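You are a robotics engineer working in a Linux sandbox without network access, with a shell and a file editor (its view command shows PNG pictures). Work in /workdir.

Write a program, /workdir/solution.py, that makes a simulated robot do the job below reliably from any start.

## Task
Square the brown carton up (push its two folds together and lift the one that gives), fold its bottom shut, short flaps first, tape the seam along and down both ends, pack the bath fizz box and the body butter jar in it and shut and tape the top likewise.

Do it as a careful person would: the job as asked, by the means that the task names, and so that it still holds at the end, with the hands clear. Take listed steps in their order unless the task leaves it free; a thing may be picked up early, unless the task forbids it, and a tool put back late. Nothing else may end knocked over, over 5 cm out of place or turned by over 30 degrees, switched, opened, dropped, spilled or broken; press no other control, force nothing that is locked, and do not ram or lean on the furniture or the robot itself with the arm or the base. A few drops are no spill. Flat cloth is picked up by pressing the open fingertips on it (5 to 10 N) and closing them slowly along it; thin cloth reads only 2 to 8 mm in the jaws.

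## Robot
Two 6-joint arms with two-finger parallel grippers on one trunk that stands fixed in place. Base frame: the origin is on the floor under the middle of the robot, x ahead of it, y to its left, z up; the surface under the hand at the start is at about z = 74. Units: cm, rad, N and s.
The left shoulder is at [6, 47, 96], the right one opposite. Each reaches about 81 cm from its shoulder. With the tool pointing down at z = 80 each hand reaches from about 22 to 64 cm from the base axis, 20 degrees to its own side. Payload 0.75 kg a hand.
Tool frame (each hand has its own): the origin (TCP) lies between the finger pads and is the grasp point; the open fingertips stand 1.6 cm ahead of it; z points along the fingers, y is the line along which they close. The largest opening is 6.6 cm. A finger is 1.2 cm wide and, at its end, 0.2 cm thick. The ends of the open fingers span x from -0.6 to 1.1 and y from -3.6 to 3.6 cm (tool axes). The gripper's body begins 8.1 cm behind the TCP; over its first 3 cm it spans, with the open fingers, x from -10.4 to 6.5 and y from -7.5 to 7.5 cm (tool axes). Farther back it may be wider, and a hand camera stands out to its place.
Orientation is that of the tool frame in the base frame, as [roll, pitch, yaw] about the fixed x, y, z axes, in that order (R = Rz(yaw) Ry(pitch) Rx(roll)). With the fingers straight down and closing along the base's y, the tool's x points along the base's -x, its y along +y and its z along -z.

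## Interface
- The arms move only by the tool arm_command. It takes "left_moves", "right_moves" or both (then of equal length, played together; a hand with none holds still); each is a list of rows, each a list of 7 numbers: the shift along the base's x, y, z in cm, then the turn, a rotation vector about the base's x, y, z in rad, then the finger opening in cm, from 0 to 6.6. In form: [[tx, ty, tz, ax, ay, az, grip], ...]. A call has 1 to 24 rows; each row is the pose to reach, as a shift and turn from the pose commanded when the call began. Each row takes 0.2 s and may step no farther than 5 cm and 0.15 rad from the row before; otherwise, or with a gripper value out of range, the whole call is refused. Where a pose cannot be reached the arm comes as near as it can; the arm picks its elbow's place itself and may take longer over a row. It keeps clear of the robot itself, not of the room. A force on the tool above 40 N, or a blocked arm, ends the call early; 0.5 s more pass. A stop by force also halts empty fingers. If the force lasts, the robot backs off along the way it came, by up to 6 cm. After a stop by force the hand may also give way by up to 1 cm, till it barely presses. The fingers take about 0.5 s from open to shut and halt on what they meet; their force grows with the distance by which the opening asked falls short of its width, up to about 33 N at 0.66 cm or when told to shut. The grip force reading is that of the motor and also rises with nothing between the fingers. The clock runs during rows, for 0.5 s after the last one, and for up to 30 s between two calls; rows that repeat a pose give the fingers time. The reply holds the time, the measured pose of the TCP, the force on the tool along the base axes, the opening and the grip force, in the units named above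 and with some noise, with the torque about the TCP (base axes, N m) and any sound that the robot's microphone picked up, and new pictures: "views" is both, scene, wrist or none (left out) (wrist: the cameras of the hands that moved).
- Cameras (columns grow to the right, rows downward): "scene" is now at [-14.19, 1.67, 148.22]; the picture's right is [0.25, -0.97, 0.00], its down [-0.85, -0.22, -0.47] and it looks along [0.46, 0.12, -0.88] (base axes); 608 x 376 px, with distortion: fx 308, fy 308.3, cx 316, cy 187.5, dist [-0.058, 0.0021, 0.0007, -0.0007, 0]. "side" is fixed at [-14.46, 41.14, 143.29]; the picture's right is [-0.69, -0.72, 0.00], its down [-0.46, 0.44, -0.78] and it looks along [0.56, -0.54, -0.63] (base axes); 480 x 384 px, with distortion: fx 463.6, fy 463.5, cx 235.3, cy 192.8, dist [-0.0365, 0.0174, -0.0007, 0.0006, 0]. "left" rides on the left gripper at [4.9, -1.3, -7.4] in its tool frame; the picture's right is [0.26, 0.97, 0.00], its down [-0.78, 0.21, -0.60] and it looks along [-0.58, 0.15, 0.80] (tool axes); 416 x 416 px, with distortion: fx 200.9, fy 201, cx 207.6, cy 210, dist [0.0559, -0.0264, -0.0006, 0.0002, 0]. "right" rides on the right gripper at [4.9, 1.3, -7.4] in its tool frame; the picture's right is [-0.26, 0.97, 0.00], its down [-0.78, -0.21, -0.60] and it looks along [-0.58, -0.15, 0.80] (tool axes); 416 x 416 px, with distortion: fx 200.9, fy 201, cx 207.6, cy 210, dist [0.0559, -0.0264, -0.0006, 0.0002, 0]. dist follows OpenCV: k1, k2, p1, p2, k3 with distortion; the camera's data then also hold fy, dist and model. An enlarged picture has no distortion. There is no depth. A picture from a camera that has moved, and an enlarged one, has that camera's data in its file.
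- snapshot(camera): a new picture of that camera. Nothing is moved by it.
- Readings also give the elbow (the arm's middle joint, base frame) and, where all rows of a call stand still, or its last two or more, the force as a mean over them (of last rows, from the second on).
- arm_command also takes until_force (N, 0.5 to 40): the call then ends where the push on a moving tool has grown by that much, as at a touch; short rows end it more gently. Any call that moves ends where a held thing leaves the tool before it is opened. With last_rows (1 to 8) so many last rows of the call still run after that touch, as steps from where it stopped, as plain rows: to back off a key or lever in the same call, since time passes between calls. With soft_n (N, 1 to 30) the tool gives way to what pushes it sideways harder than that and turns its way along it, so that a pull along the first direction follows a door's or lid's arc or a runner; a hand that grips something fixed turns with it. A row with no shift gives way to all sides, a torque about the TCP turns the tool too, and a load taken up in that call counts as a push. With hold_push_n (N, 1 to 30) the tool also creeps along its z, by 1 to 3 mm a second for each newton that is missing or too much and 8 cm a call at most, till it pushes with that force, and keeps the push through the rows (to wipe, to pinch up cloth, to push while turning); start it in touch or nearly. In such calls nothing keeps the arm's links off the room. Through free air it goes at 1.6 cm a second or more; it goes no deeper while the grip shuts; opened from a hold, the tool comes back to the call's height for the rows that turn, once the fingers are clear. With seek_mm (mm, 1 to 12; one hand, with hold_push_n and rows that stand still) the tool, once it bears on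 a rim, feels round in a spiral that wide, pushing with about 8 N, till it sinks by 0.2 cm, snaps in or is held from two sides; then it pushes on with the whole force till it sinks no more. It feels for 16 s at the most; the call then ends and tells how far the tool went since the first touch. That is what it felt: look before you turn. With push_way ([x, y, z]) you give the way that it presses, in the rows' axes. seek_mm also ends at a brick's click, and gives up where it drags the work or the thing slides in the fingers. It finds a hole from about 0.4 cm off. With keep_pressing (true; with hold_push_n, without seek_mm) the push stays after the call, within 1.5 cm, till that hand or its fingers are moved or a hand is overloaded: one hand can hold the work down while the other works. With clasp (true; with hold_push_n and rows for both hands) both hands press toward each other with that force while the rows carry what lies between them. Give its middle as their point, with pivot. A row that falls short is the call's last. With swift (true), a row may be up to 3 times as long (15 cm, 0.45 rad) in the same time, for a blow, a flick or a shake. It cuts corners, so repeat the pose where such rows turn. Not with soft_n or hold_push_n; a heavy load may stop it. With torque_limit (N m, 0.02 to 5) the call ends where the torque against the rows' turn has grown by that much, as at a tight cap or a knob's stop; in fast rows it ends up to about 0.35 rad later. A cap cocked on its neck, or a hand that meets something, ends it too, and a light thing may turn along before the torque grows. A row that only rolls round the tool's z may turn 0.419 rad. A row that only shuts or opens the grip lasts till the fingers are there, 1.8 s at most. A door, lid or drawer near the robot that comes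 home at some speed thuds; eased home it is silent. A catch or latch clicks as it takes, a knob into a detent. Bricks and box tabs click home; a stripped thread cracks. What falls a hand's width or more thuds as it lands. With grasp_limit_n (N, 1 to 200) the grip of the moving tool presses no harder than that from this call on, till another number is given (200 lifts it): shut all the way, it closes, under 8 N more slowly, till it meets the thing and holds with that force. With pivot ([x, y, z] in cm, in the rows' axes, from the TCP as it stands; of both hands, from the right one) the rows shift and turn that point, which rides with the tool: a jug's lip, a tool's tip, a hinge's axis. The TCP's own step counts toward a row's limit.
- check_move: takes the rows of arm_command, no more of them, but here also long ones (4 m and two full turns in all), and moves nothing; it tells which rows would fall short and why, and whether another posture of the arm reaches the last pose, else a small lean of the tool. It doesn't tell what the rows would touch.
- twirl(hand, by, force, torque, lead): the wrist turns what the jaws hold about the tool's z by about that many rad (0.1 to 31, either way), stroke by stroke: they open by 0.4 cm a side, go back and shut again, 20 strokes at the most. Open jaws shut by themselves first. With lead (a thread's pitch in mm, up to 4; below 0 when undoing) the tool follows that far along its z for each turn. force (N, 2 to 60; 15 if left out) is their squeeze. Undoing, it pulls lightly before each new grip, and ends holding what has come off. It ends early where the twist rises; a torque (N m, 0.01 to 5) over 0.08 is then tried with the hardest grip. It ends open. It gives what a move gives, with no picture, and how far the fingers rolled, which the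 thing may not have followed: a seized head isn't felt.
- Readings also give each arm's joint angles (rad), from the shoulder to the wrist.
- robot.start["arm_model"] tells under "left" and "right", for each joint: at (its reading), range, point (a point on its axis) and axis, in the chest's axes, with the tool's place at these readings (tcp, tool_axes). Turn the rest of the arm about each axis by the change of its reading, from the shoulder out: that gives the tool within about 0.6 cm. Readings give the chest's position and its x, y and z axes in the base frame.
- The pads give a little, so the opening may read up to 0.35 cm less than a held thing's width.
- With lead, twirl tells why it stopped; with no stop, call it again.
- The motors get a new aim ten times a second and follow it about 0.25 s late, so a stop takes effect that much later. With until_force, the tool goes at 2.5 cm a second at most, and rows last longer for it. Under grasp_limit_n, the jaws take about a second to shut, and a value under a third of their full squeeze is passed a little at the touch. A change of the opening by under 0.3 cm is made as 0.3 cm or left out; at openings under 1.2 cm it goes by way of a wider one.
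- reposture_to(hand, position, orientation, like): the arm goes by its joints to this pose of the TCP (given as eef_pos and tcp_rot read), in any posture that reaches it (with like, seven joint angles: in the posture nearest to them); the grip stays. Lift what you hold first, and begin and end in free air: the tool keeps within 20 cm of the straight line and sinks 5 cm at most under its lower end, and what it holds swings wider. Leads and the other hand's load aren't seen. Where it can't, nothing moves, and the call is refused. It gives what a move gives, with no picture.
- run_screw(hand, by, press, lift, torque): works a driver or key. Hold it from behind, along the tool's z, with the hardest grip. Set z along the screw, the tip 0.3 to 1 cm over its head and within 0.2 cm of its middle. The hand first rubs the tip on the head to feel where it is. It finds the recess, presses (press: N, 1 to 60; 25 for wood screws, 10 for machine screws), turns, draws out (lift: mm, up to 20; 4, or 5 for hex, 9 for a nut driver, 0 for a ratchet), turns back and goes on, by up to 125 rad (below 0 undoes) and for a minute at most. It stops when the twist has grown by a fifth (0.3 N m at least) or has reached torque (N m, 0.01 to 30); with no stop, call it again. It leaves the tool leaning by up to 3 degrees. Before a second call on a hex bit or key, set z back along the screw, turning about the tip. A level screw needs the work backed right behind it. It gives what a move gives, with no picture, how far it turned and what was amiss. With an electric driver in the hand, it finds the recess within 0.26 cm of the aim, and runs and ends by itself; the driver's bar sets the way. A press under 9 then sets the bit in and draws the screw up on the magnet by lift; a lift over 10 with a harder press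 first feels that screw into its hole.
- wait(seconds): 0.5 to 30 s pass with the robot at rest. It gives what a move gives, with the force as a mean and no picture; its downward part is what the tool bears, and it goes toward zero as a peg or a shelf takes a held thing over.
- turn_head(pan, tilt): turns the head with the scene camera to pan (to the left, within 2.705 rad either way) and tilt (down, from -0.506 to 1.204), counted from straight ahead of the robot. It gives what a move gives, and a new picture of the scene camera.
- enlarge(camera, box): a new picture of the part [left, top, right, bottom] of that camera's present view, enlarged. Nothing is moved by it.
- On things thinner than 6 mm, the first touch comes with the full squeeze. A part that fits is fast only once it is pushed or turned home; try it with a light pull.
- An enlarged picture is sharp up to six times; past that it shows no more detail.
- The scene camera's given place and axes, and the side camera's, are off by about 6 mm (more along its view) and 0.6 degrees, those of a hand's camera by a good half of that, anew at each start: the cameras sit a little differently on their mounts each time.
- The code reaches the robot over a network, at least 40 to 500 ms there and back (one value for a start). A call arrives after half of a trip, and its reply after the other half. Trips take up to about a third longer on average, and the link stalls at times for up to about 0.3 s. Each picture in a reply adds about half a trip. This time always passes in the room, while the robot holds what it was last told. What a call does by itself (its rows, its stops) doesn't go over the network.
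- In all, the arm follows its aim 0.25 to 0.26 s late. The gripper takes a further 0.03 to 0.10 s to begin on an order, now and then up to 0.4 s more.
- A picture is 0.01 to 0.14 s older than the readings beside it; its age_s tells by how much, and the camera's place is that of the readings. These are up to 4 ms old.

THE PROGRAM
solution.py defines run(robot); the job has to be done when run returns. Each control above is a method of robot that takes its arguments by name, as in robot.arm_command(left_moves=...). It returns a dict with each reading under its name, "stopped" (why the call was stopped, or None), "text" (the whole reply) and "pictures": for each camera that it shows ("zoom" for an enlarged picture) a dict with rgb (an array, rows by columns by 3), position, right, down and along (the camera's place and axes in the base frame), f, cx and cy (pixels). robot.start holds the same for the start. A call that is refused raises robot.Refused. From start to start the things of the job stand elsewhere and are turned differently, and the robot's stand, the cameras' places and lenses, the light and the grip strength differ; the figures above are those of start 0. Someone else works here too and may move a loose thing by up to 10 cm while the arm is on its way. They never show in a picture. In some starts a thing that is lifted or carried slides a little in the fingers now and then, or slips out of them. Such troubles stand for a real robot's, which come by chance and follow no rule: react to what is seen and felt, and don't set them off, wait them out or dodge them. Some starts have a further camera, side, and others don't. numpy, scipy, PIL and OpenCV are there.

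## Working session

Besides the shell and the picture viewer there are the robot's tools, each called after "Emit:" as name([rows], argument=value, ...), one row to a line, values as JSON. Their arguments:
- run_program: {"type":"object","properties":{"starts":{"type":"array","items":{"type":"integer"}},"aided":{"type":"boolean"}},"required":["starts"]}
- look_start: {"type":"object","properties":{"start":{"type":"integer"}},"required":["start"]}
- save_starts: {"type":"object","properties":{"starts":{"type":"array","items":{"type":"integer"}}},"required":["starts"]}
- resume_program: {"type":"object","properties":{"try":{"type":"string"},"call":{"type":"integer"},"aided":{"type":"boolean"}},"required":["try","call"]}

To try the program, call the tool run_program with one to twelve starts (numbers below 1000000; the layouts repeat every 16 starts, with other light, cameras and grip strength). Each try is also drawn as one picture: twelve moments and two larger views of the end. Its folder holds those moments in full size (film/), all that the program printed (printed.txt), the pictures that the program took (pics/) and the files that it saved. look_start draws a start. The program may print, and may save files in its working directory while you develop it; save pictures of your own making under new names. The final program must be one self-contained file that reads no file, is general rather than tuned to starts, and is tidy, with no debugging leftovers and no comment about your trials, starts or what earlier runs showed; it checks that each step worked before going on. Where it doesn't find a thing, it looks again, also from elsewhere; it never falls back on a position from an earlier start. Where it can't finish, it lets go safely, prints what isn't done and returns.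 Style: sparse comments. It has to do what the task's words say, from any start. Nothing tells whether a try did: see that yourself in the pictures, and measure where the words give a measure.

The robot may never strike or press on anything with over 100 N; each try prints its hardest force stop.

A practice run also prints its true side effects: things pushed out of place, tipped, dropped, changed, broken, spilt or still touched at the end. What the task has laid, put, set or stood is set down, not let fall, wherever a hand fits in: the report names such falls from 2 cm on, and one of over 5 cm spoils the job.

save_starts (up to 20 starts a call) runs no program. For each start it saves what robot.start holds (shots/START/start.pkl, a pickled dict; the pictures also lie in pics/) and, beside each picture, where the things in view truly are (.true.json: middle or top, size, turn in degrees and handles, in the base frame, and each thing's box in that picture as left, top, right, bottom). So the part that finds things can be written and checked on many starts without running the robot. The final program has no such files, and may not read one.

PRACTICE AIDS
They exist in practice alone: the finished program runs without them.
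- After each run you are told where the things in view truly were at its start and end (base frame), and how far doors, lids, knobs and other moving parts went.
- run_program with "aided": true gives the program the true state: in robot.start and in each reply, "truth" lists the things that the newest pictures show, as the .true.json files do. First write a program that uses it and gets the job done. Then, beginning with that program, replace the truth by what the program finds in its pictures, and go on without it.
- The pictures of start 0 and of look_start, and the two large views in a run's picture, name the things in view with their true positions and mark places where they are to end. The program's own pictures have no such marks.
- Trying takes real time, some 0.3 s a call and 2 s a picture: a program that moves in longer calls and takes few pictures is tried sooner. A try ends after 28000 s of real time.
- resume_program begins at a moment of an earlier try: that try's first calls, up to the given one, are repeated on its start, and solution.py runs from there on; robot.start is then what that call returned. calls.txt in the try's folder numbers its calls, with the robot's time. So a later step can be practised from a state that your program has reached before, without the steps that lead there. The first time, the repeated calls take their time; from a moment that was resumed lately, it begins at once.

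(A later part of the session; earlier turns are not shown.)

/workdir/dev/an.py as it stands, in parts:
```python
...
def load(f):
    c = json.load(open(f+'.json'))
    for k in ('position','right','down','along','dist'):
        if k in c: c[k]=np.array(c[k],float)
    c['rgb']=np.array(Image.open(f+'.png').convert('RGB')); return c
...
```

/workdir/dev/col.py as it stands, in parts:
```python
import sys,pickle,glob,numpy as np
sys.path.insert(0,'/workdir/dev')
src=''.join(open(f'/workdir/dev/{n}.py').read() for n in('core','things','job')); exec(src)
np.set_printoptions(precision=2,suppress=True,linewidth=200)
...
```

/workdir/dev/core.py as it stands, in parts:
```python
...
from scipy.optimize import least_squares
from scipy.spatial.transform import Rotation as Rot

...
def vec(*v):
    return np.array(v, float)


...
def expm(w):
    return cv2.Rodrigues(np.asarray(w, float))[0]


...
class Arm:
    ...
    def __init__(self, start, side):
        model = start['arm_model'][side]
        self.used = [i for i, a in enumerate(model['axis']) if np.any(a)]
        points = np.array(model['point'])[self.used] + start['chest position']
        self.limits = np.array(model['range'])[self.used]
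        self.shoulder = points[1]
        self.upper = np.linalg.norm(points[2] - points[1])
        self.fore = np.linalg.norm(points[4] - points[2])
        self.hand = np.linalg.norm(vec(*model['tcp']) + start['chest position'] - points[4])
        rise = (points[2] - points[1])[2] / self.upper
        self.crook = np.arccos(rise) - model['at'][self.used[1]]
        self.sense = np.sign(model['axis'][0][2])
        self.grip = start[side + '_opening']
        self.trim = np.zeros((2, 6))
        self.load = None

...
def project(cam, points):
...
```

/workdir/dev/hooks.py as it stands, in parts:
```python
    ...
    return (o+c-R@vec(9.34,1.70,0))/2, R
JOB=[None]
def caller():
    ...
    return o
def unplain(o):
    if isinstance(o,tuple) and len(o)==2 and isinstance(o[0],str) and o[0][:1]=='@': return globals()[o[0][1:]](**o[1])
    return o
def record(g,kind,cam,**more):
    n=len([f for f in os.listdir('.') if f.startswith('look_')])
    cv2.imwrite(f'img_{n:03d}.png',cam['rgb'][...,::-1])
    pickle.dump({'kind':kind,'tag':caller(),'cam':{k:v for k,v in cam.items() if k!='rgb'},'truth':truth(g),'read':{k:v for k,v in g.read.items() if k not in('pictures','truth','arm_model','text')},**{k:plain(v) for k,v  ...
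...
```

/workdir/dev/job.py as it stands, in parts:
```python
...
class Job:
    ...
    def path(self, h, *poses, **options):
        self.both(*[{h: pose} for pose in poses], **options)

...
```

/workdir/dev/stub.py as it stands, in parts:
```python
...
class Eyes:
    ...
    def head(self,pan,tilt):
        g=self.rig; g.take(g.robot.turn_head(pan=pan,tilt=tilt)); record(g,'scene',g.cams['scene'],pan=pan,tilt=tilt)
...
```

View /tmp/m.png

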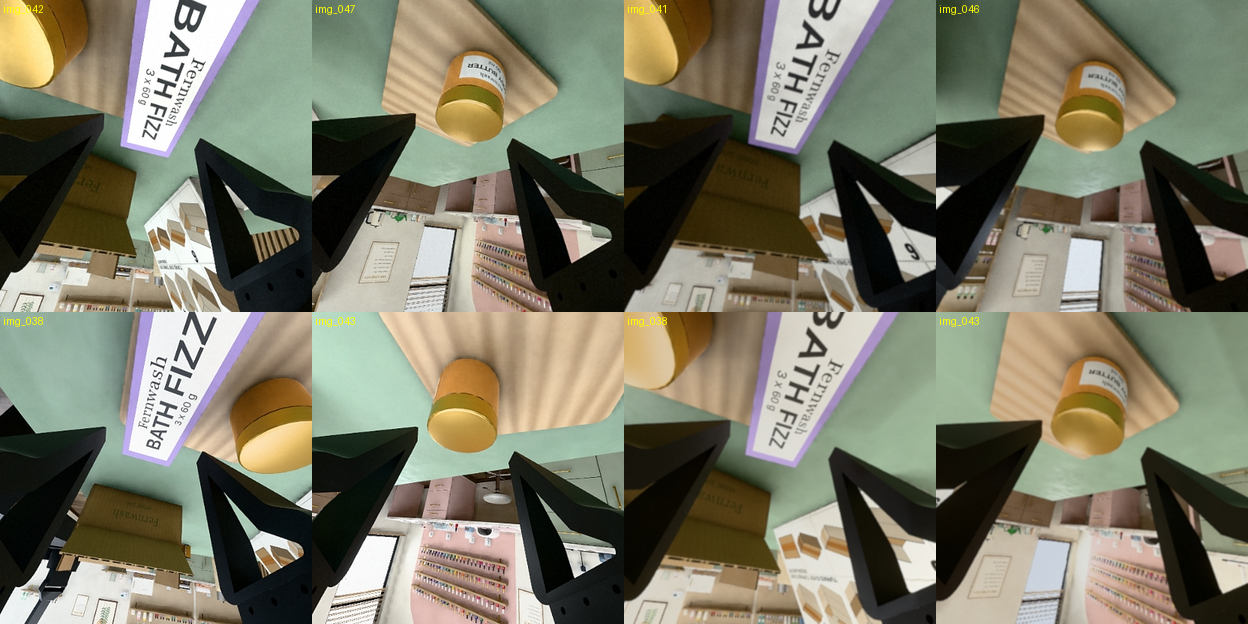

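```bash
cd /workdir && cat > dev/vision.py <<'E'


PLATE = vec(-23.7, 17, 58, 83.3)


def backproject(cam, pixel, z):
    """Where the ray through a pixel meets a level plane."""
    xy = (np.asarray(pixel, float) - (cam['cx'], cam['cy'])) / cam['f']
    xy = xy / (1 + cam.get('dist', [0])[0] * np.sum(xy ** 2, -1, keepdims=True))
    ray = cam['along'] + xy[..., :1] * cam['right'] + xy[..., 1:] * cam['down']
    return cam['position'] + ray * (z - cam['position'][2]) / np.minimum(ray[..., 2:], -0.01)


def remounted(cam, error, head):
    """The camera as it truly sits, given its mount's error in the axes of the head's picture."""
    C = np.column_stack([head['right'], head['down'], head['along']])
    R = expm(C @ error[3:] / 100)
    return {**cam, 'position': cam['position'] + C @ error[:3], **{k: R @ cam[k] for k in ('right', 'down', 'along')}}


def plate_edges(plate):
    """Points on the free edges of the plate that the arms stand on, with the outward direction."""
    rear, front, side, top = plate
    points = [((front, y, top), X) for y in np.linspace(-34, 34, 50)]
    points += [((rear, s * y, top), -X) for y in np.linspace(10, 55, 25) for s in (1, -1)]
    points += [((x, s * side, top), s * Y) for x in np.linspace(-21, -2, 25) for s in (1, -1)]
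    return np.array(points, float).transpose(1, 0, 2)


def edge_marks(cam, seen_from, reach):
    """Where the plate's colour ends, searched across each expected edge."""
    points, out = plate_edges(PLATE)
    pixels = project(seen_from, points)
    along = project(seen_from, points + np.cross(Z, out)) - pixels
    normals = along[:, ::-1] * (-1, 1) / np.linalg.norm(along, axis=1, keepdims=True)
    normals *= np.sign(np.sum(normals * (project(seen_from, points + out) - pixels), 1, keepdims=True))
    steps = np.arange(-reach - 2, reach + 2.1, 0.25)
    grid = (pixels[:, None] + steps[:, None] * normals[:, None]).astype(np.float32)
    strips = cv2.remap(cv2.GaussianBlur(cam['rgb'].astype(np.float32), (0, 0), 0.8), grid, None, cv2.INTER_LINEAR)
    change = np.linalg.norm(strips - strips[:, :8].mean(1, keepdims=True), axis=2)
    slope = np.maximum(change[:, 6:] - change[:, :-6], 0) * (change[:, :-6] < 0.3 * change.max(1, keepdims=True))
    peak = slope ** 4
    marks = pixels + normals * (peak @ steps[3:-3] / (peak.sum(1) + 1e-9))[:, None]
    inside = np.all((grid > 2) & (grid < vec(*cam['rgb'].shape[1::-1]) - 3), axis=(1, 2))
    return marks, normals, inside & (slope.max(1) > 8) & ((points - cam['position']) @ cam['along'] > 20)


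def mount_error(pictures):
    error, points = np.zeros(6), plate_edges(PLATE)[0]
    for reach in (12, 4):
        found = [edge_marks(cam, remounted(cam, error, cam), reach) for cam in pictures]

        def misses(e):
            return np.concatenate([np.sum((project(remounted(cam, e, cam), points) - marks) * normals, 1)[good]
                                   for cam, (marks, normals, good) in zip(pictures, found)] + [e / 5])

        error = least_squares(misses, error, loss='soft_l1', f_scale=0.3).x
    return error, np.median(np.abs(misses(error)))
E
sed -i 's/^from scipy.spatial.transform import Rotation as Rot/from scipy.optimize import least_squares\nfrom scipy.spatial.transform import Rotation as Rot/' dev/core.py
cat > dev/off.py <<'E'
"""offline helpers"""
import sys,pickle,glob,os,time,warnings,numpy as np
warnings.simplefilter('ignore'); os.chdir('/workdir'); sys.path.insert(0,'/workdir')
exec(''.join(open(f'/workdir/dev/{n}.py').read() for n in('core','things','vision')))
h=open('/workdir/dev/hooks.py').read(); exec(h[h.index("WALLS=("):h.index("JOB=[None]")]); exec(h[h.index("def unplain"):h.index("def record")])
np.set_printoptions(precision=2,suppress=True,linewidth=200)
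def looks(run):
    for f in sorted(glob.glob(f'{run}/look_*.pkl')):
        d=pickle.load(open(f,'rb')); d['file']=f.replace('look_','img_').replace('.pkl','.png'); d['cam']['rgb']=cv2.imread(d['file'])[...,::-1].copy()
        for k in('position','right','down','along'): d['cam'][k]=np.array(d['cam'][k],float)
        if 'guess' in d: d['guess']=unplain(d['guess'])
        yield d
RUNS=[r for r in sorted(glob.glob('runs/*')) if os.path.exists(r+'/look_003.pkl') and 'pan' in pickle.load(open(r+'/look_000.pkl','rb'))]
RUNS=list({r.split('_')[1]:r for r in RUNS}.values())
E
cat > dev/t1.py <<'E'
exec(open('/workdir/dev/off.py').read())
import itertools
print(RUNS)
L=list(itertools.islice(looks('runs/066_start16'),4))
print(backproject(L[0]['cam'],(88/0.9,145/0.9),83.3),backproject(L[1]['cam'],((1031-547)/0.9,146/0.9),83.3),backproject(L[2]['cam'],(300,137/0.9),83.3))
print({k:v for k,v in L[0]['cam'].items() if k!='rgb'}); print([ (d['cam']['position']) for d in L])
E
python3 dev/t1.py
```

```text
['runs/050_start0', 'runs/046_start1', 'runs/049_start12', 'runs/046_start13', 'runs/053_start14', 'runs/053_start6', 'runs/053_start7', 'runs/053_start8', 'runs/066_start16', 'runs/066_start17', 'runs/066_start19', 'runs/066_start25', 'runs/066_start26', 'runs/066_start28']
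[-23.48  60.65  83.3 ] [-24.08 -61.07  83.3 ] [18.17  3.52 83.3 ]
{'position': array([-16.27,   3.73, 147.46]), 'right': array([ 0.64, -0.77,  0.  ]), 'down': array([-0.71, -0.6 , -0.36]), 'along': array([ 0.28,  0.23, -0.93]), 'f': 330.1, 'cx': 316.0, 'cy': 187.5, 'fy': 330.4, 'dist': array([-0.06,  0.  ,  0.  , -0.  ,  0.  ]), 'model': 'radial', 'age_s': 0.114}
[array([-16.27,   3.73, 147.46]), array([-16.26,  -3.72, 147.46]), array([-14.91,   0.  , 147.46]), array([-12.49,   0.01, 149.96])]
```

```bash
cd /workdir && ls -la . dev && wc -l dev/*.py && cat dev/core.py
```

```text
.:
total 100
drwxr-xr-x  7 agent agent  4096 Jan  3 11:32 .
drwxr-xr-x 22 root  root   4096 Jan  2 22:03 ..
drwxr-xr-x  2 agent agent  4096 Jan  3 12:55 dev
-rwxr-xr-x  1 agent agent   246 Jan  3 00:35 last.sh
-rwxr-xr-x  1 agent agent   228 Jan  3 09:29 lg.sh
-rw-r--r--  1 agent agent   626 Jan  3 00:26 mont.py
drwxr-xr-x  2 agent agent  4096 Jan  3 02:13 pics
-rwxr-xr-x  1 agent agent   720 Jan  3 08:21 res.py
drwxr-xr-x 98 agent agent  4096 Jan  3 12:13 runs
drwxr-xr-x 18 agent agent  4096 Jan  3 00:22 shots
-rw-r--r--  1 agent agent 52035 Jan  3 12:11 solution.py
drwxr-xr-x  3 agent agent  4096 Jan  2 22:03 start0
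-rwxr-xr-x  1 agent agent   430 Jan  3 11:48 tl.sh

dev:
total 272
drwxr-xr-x 2 agent agent  4096 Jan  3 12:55 .
drwxr-xr-x 7 agent agent  4096 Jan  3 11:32 ..
-rw-r--r-- 1 agent agent  1342 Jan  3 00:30 an.py
-rw-r--r-- 1 agent agent  1450 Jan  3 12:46 col.py
-rw-r--r-- 1 agent agent 13213 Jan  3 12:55 core.py
-rw-r--r-- 1 agent agent  9010 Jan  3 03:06 core_old.py
-rw-r--r-- 1 agent agent  7253 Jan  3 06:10 dbg.py
-rw-r--r-- 1 agent agent   963 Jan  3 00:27 e1.py
-rw-r--r-- 1 agent agent  5222 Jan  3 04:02 e10.py
-rw-r--r-- 1 agent agent  5095 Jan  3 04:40 e11.py
-rw-r--r-- 1 agent agent  1978 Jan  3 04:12 e12.py
-rw-r--r-- 1 agent agent  2430 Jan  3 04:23 e13.py
-rw-r--r-- 1 agent agent  4309 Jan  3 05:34 e14.py
-rw-r--r-- 1 agent agent  3931 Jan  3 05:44 e15.py
-rw-r--r-- 1 agent agent  4155 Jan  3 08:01 e16.py
-rw-r--r-- 1 agent agent  4098 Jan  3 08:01 e17.py
-rw-r--r-- 1 agent agent  6314 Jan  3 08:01 e18.py
-rw-r--r-- 1 agent agent  1789 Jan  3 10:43 e19.py
-rw-r--r-- 1 agent agent  1954 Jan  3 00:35 e2.py
-rw-r--r-- 1 agent agent  2102 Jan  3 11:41 e20.py
-rw-r--r-- 1 agent agent  1000 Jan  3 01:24 e3.py
-rw-r--r-- 1 agent agent  1836 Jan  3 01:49 e4.py
-rw-r--r-- 1 agent agent  3104 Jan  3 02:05 e5.py
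-rw-r--r-- 1 agent agent  1641 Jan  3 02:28 e6.py
-rw-r--r-- 1 agent agent  1329 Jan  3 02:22 e7.py
-rw-r--r-- 1 agent agent  3069 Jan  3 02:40 e8.py
-rw-r--r-- 1 agent agent  4898 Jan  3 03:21 e9.py
-rw-r--r-- 1 agent agent  1481 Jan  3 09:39 fric.py
-rw-r--r-- 1 agent agent  8529 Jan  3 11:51 hooks.py
-rw-r--r-- 1 agent agent 26901 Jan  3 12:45 job.py
-rw-r--r-- 1 agent agent  1343 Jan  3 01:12 kin.py
-rw-r--r-- 1 agent agent  1490 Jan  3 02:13 lay.py
-rw-r--r-- 1 agent agent  5318 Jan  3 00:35 lib0.py
-rw-r--r-- 1 agent agent  3193 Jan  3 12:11 mock.py
-rw-r--r-- 1 agent agent  1029 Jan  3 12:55 off.py
-rw-r--r-- 1 agent agent  2405 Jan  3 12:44 poses.py
-rw-r--r-- 1 agent agent   791 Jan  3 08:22 qmap.py
-rw-r--r-- 1 agent agent  1185 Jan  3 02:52 reach.py
-rw-r--r-- 1 agent agent  1212 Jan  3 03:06 reach2.py
-rw-r--r-- 1 agent agent  1023 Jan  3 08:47 stiff.py
-rw-r--r-- 1 agent agent  2575 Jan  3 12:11 stub.py
-rw-r--r-- 1 agent agent   378 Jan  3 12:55 t1.py
-rw-r--r-- 1 agent agent  1154 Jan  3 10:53 things.py
-rw-r--r-- 1 agent agent  3053 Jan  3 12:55 vision.py
-rw-r--r-- 1 agent agent  1351 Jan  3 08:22 x.py
-rw-r--r-- 1 agent agent  1950 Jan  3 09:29 x1.py
    25 dev/an.py
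    19 dev/col.py
   336 dev/core.py
   236 dev/core_old.py
   115 dev/dbg.py
    21 dev/e1.py
    88 dev/e10.py
    87 dev/e11.py
    42 dev/e12.py
    45 dev/e13.py
    64 dev/e14.py
    60 dev/e15.py
    61 dev/e16.py
    62 dev/e17.py
    83 dev/e18.py
    26 dev/e19.py
    31 dev/e2.py
    33 dev/e20.py
    17 dev/e3.py
    32 dev/e4.py
    53 dev/e5.py
    23 dev/e6.py
    19 dev/e7.py
    48 dev/e8.py
    85 dev/e9.py
    25 dev/fric.py
   126 dev/hooks.py
   581 dev/job.py
    24 dev/kin.py
    26 dev/lay.py
    99 dev/lib0.py
    45 dev/mock.py
    14 dev/off.py
    24 dev/poses.py
    13 dev/qmap.py
    18 dev/reach.py
    26 dev/reach2.py
    21 dev/stiff.py
    44 dev/stub.py
     6 dev/t1.py
    51 dev/things.py
    58 dev/vision.py
    19 dev/x.py
    30 dev/x1.py
  2961 total
from dataclasses import dataclass, replace

import cv2
import numpy as np
from scipy.optimize import least_squares
from scipy.spatial.transform import Rotation as Rot

HANDS = ('left', 'right')
X, Y, Z = np.eye(3)
TIP = 1.6
STIFFNESS = np.array([130, 300, 400, 45, 80, 30]) * 100


class Trouble(Exception):
    """A step that cannot be carried out."""


class Stopped(Trouble):
    """A move that ended on force."""


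class Dropped(Trouble):
    """A held thing has left the fingers."""


def vec(*v):
    return np.array(v, float)


def unit(v):
    v = np.asarray(v, float)
    return v / np.linalg.norm(v)


def expm(w):
    return cv2.Rodrigues(np.asarray(w, float))[0]


def logm(R):
    return Rot.from_matrix(R).as_rotvec()


def turn(axis, deg):
    return expm(unit(axis) * np.radians(deg))


def heading(deg):
    return turn(Z, deg) @ X


def frame(z, x=None, y=None):
    z = unit(z)
    if x is None:
        x = np.cross(y, z)
    x = unit(x - z * (x @ z))
    return np.column_stack([x, np.cross(z, x), z])


DOWN = frame(-Z, y=Y)


def about_y(a):
    return expm(Y * a)


def about_z(a):
    return expm(Z * a)


class Arm:
    """Kinematics of one arm, and the lag that friction gives its joints."""

    def __init__(self, start, side):
        model = start['arm_model'][side]
        self.used = [i for i, a in enumerate(model['axis']) if np.any(a)]
        points = np.array(model['point'])[self.used] + start['chest position']
        self.limits = np.array(model['range'])[self.used]
        self.shoulder = points[1]
        self.upper = np.linalg.norm(points[2] - points[1])
        self.fore = np.linalg.norm(points[4] - points[2])
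        self.hand = np.linalg.norm(vec(*model['tcp']) + start['chest position'] - points[4])
        rise = (points[2] - points[1])[2] / self.upper
        self.crook = np.arccos(rise) - model['at'][self.used[1]]
        self.sense = np.sign(model['axis'][0][2])
        self.grip = start[side + '_opening']
        self.trim = np.zeros((2, 6))
        self.load = None

    def links(self, q):
        """Elbow, wrist, and the tool's position and orientation."""
        s = self.sense
        base = about_z(s * q[0])
        fore = base @ about_y(q[1] + q[2])
        R = fore @ about_z(s * q[3]) @ about_y(q[4]) @ about_z(s * q[5])
        elbow = self.shoulder + self.upper * (base @ about_y(q[1] + self.crook))[:, 2]
        wrist = elbow + self.fore * fore[:, 2]
        return elbow, wrist, wrist + self.hand * R[:, 2], R

    def fk(self, q):
        return self.links(q)[2:]

    def ik(self, p, R, bend=1, roll=0.0):
        """Joints with the wrist bent the given way, or None. The last one may stop a little short."""
        w = p - self.hand * R[:, 2] - self.shoulder
        d, a, b = np.linalg.norm(w), self.upper, self.fore
        if not 10 < d < a + b - 0.5:
            return None
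        aim, drop = np.arctan2(w[1], w[0]), np.arccos(w[2] / d)
        q2 = drop - np.arccos((a * a + d * d - b * b) / (2 * a * d)) - self.crook
        pitch = drop + np.arccos((b * b + d * d - a * a) / (2 * b * d))
        M = (about_z(aim) @ about_y(pitch)).T @ R
        s = self.sense
        q = vec(s * aim, q2, pitch - q2, s * np.arctan2(bend * M[1, 2], bend * M[0, 2]),
                bend * np.arccos(np.clip(M[2, 2], -1, 1)), s * np.arctan2(bend * M[2, 1], -bend * M[2, 0]))
        limit = self.limits[5, 1] - 0.05
        q[5] = np.clip(min((k for k in q[5] + 2 * np.pi * np.arange(-1, 2) if abs(k) < limit + 0.35),
                           key=lambda k: abs(k - roll)), -limit, limit)
        return q if self.slack(q) > 0.04 else None

    def within(self, p, R, grip):
        """Draws a pose that is a little too far away back toward the shoulder."""
        back = unit(self.shoulder + self.hand * R[:, 2] - p)
        for d in np.arange(0, 4, 0.25):
            if self.nearest(p + (d - 0.25) * back, R, self.q) is not None:
                return p + d * back, R, grip
        return p, R, grip

    def slack(self, q):
        return min((q - self.limits[:, 0]).min(), (self.limits[:, 1] - q).min())

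    def nearest(self, p, R, q):
        found = [s for s in (self.ik(p, R, 1, q[5]), self.ik(p, R, -1, q[5])) if s is not None]
        return min(found, key=lambda s: np.abs(s - q).max(), default=None)

    def sag(self, q):
        """How far the joints give under what the hand carries."""
        if not self.load:
            return 0
        weight, point = self.load
        heights = np.array([p[2] + R[2] @ point for p, R in map(self.fk, q + np.eye(7, 6) / 1e4)])
        return 1e4 * (heights[:6] - heights[6]) * weight / STIFFNESS

    def lag_band(self, q):
        reach = np.hypot(*(self.links(q)[1] - self.shoulder)[:2])
        return vec((-4, 1, -3, -6, -5, -6), (3, 8 + 0.8 * reach, 17, 3, 6, 4)) / 1e3 + self.trim


class Rig:
    """Cartesian moves of both arms, with their friction made up for."""

    def __init__(self, robot):
        self.robot = robot
        self.read = robot.start
        self.heard = ''
        self.cams = dict(robot.start.get('pictures') or {})
        self.arm = {h: Arm(robot.start, h) for h in HANDS}
        for h in HANDS:
            self.sync(h)

    def pos(self, h):
        return vec(*self.read[h + '_eef_pos'])

    def rot(self, h):
        return Rot.from_euler('xyz', self.read[h + '_tcp_rot']).as_matrix()

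    def tip(self, h):
        return self.pos(h) + TIP * self.rot(h)[:, 2]

    def joints(self, h):
        return np.array(self.read[h + '_joint angles'])[self.arm[h].used]

    def force(self, h):
        return vec(*self.read[h + '_force'])

    def opening(self, h):
        return self.read[h + '_opening']

    def lag(self, h):
        return self.pos(h) - self.arm[h].p

    def take(self, reply):
        if 'left_eef_pos' in reply:
            self.read = reply
        self.cams.update(reply.get('pictures') or {})
        self.heard += str(reply.get('heard') or '')
        return reply

    def sync(self, h):
        """After a stop the arm holds where it is."""
        a = self.arm[h]
        a.q = self.joints(h)
        a.off = np.mean(a.lag_band(a.q), axis=0)
        a.p, a.R = a.fk(a.q)
        a.sent = a.fk(a.q - a.off + a.sag(a.q))

    def repose(self, h, q=None):
        """Goes to these joints by the robot's own means; the commanded pose is then known."""
        a = self.arm[h]
        q = self.joints(h) if q is None else q
        p, R = a.fk(q)
        like = np.zeros(7)
        like[a.used] = q
        self.take(self.robot.reposture_to(hand=h, position=p.tolist(), like=like.tolist(),
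                                          orientation=Rot.from_matrix(R).as_euler('xyz').tolist()))
        self.sync(h)
        a.sent, a.off = (p, R), a.q - q

    def stretch(self, start, aim, speed, spin, free):
        """Joints, row by row: along a straight line, or (`free`) by the joints."""
        ends = {h: self.arm[h].fk(q) for h, q in start.items()}
        swing = {h: logm(aim[h][1] @ ends[h][1].T) for h in start}

        def joints(h, k, near):
            a, (p, R) = self.arm[h], ends[h]
            if free:
                q = a.ik(*aim[h][:2], np.sign(start[h][4]), start[h][5])
                q = None if q is None else start[h] + (q - start[h]) * k
            else:
                q = a.nearest(p + (aim[h][0] - p) * k, expm(swing[h] * k) @ R, near)
            if q is None:
                raise Trouble(f'the {h} hand cannot reach {np.round(aim[h][0])}')
            return q

        n = max(max(np.linalg.norm(aim[h][0] - ends[h][0]) / speed,
                    np.linalg.norm(swing[h]) / spin) for h in start)
        n = max(1, int(np.ceil(n / 0.2 - 1e-3)))
        rows, done, todo = [start], 0.0, [k / n for k in range(n, 0, -1)]
        while todo:
            row = {h: joints(h, todo[-1], rows[-1][h]) for h in start}
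            if max(np.abs(row[h] - rows[-1][h]).max() for h in start) < 0.22:
                rows.append(row)
                done = todo.pop()
            elif todo[-1] - done > 0.002:
                todo.append((done + todo[-1]) / 2)
            else:
                raise Trouble('a wrist would have to flip over')
        return rows[1:]

    def plan(self, paths, speed, spin, free):
        """Rows of (aim, joints, lag, pose to send, grip) for each hand."""
        rows = {h: [] for h in paths}
        last = {h: (self.arm[h].p, self.arm[h].R, self.arm[h].grip) for h in paths}
        q, off = ({h: getattr(self.arm[h], key) for h in paths} for key in ('q', 'off'))
        for step in zip(*paths.values()):
            last = {h: self.arm[h].within(*(old if new is None else new for new, old in zip(s, last[h])))
                    for h, s in zip(paths, step)}
            for row in self.stretch(dict(q), last, speed, spin, free):
                for h, new in row.items():
                    a = self.arm[h]
                    low, high = a.lag_band(new)
                    off[h] = np.clip(off[h] - 6 * (new - q[h]), np.minimum(low, off[h]), np.maximum(high, off[h]))
                    q[h] = new
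                    rows[h].append((a.fk(new), new, off[h], a.fk(new - off[h] + a.sag(new)), last[h][2]))
        return rows

    def move(self, paths, speed=14.0, spin=0.55, free=False, **options):
        """Follows lists of (position, orientation, grip), None for 'as it is'. False if stopped."""
        for h in paths if free else ():
            self.arm[h].trim[:] = 0
        rows = self.plan(paths, min(speed, 20), min(spin, 0.65), free)
        sent = {h: self.arm[h].sent for h in rows}
        ready = []
        for step in zip(*rows.values()):
            step = dict(zip(rows, step))
            swing = {h: logm(r[3][1] @ sent[h][1].T) for h, r in step.items()}
            n = int(max(max(np.linalg.norm(r[3][0] - sent[h][0]) / 4.9, np.linalg.norm(swing[h]) / 0.148)
                        for h, r in step.items())) + 1
            for k in range(1, n + 1):
                ready.append({h: (*r[:3], (sent[h][0] + (r[3][0] - sent[h][0]) * k / n,
                                           expm(swing[h] * k / n) @ sent[h][1]), *r[4:])
                              for h, r in step.items()})
            sent = {h: r[3] for h, r in step.items()}
        for i in range(0, len(ready), 24):
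            part = ready[i:i + 24]
            moves = {h + '_moves': [[*(r[h][3][0] - self.arm[h].sent[0]).tolist(),
                                     *logm(r[h][3][1] @ self.arm[h].sent[1].T).tolist(),
                                     float(np.clip(r[h][4], 0, 6.6))] for r in part] for h in rows}
            reply = self.take(self.robot.arm_command(**moves, **options))
            for h, r in part[-1].items():
                a = self.arm[h]
                (a.p, a.R), a.q, a.off, a.sent, a.grip = r
            short = [h for h in rows if any(k.startswith(h + ' hand out of reach') for k in reply)]
            if reply['stopped'] or short:
                for h in rows if reply['stopped'] else short:
                    self.sync(h)
                return False
        return True

    def swing(self, poses, bend, **options):
        """Goes by the joints to poses with the wrists bent the given way."""
        before, after = {}, {}
        for h, (p, R, grip) in poses.items():
            a = self.arm[h]
            q = a.ik(p, R, bend)
            if q is None:
                raise Trouble(f'the {h} hand cannot reach {np.round(p)}')
            if a.q[4] * bend < 0:
                ways = np.clip((bend * vec(-0.3, 0.3) - a.q[4]) / (q[4] - a.q[4]), 0, 1)
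                near, after[h] = (a.q + (q - a.q) * k for k in ways)
                before[h] = [(*a.fk(near), grip)]
        if before:
            self.move(before, free=True, **options)
        for h, q in after.items():
            self.repose(h, q)
        return self.move({h: [pose] for h, pose in poses.items()}, free=True, **options)

    def go(self, h, p=None, R=None, grip=None, **options):
        return self.move({h: [(p, R, grip)]}, **options)

    def shift(self, h, d, **options):
        return self.go(h, self.arm[h].p + d, **options)

    def settle(self, *hands):
        """In free air: takes up what the hands are still off their aims."""
        for h in hands:
            a = self.arm[h]
            now = self.joints(h)
            band, lag = a.lag_band(now), a.off + now - a.q
            for edge, out in enumerate((-1, 1)):
                beyond = out * (lag - band[edge])
                a.trim[edge] += out * np.where(beyond > 0, beyond, beyond / 2 * (out * (a.off - band[edge]) > -1e-4))
            a.q, a.off = now, lag
        self.move({h: [(None, None, None)] for h in hands})


def project(cam, points):
    d = np.asarray(points, float) - cam['position']
    depth = d @ cam['along']
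    x, y = d @ cam['right'] / depth, d @ cam['down'] / depth
    if 'dist' in cam:
        k1, k2, p1, p2, k3 = cam['dist']
        r2 = x * x + y * y
        s = 1 + k1 * r2 + k2 * r2 ** 2 + k3 * r2 ** 3
        x, y = (x * s + 2 * p1 * x * y + p2 * (r2 + 2 * x * x),
                y * s + p1 * (r2 + 2 * y * y) + 2 * p2 * x * y)
    return np.stack([cam['cx'] + cam['f'] * x, cam['cy'] + cam.get('fy', cam['f']) * y], -1)
```

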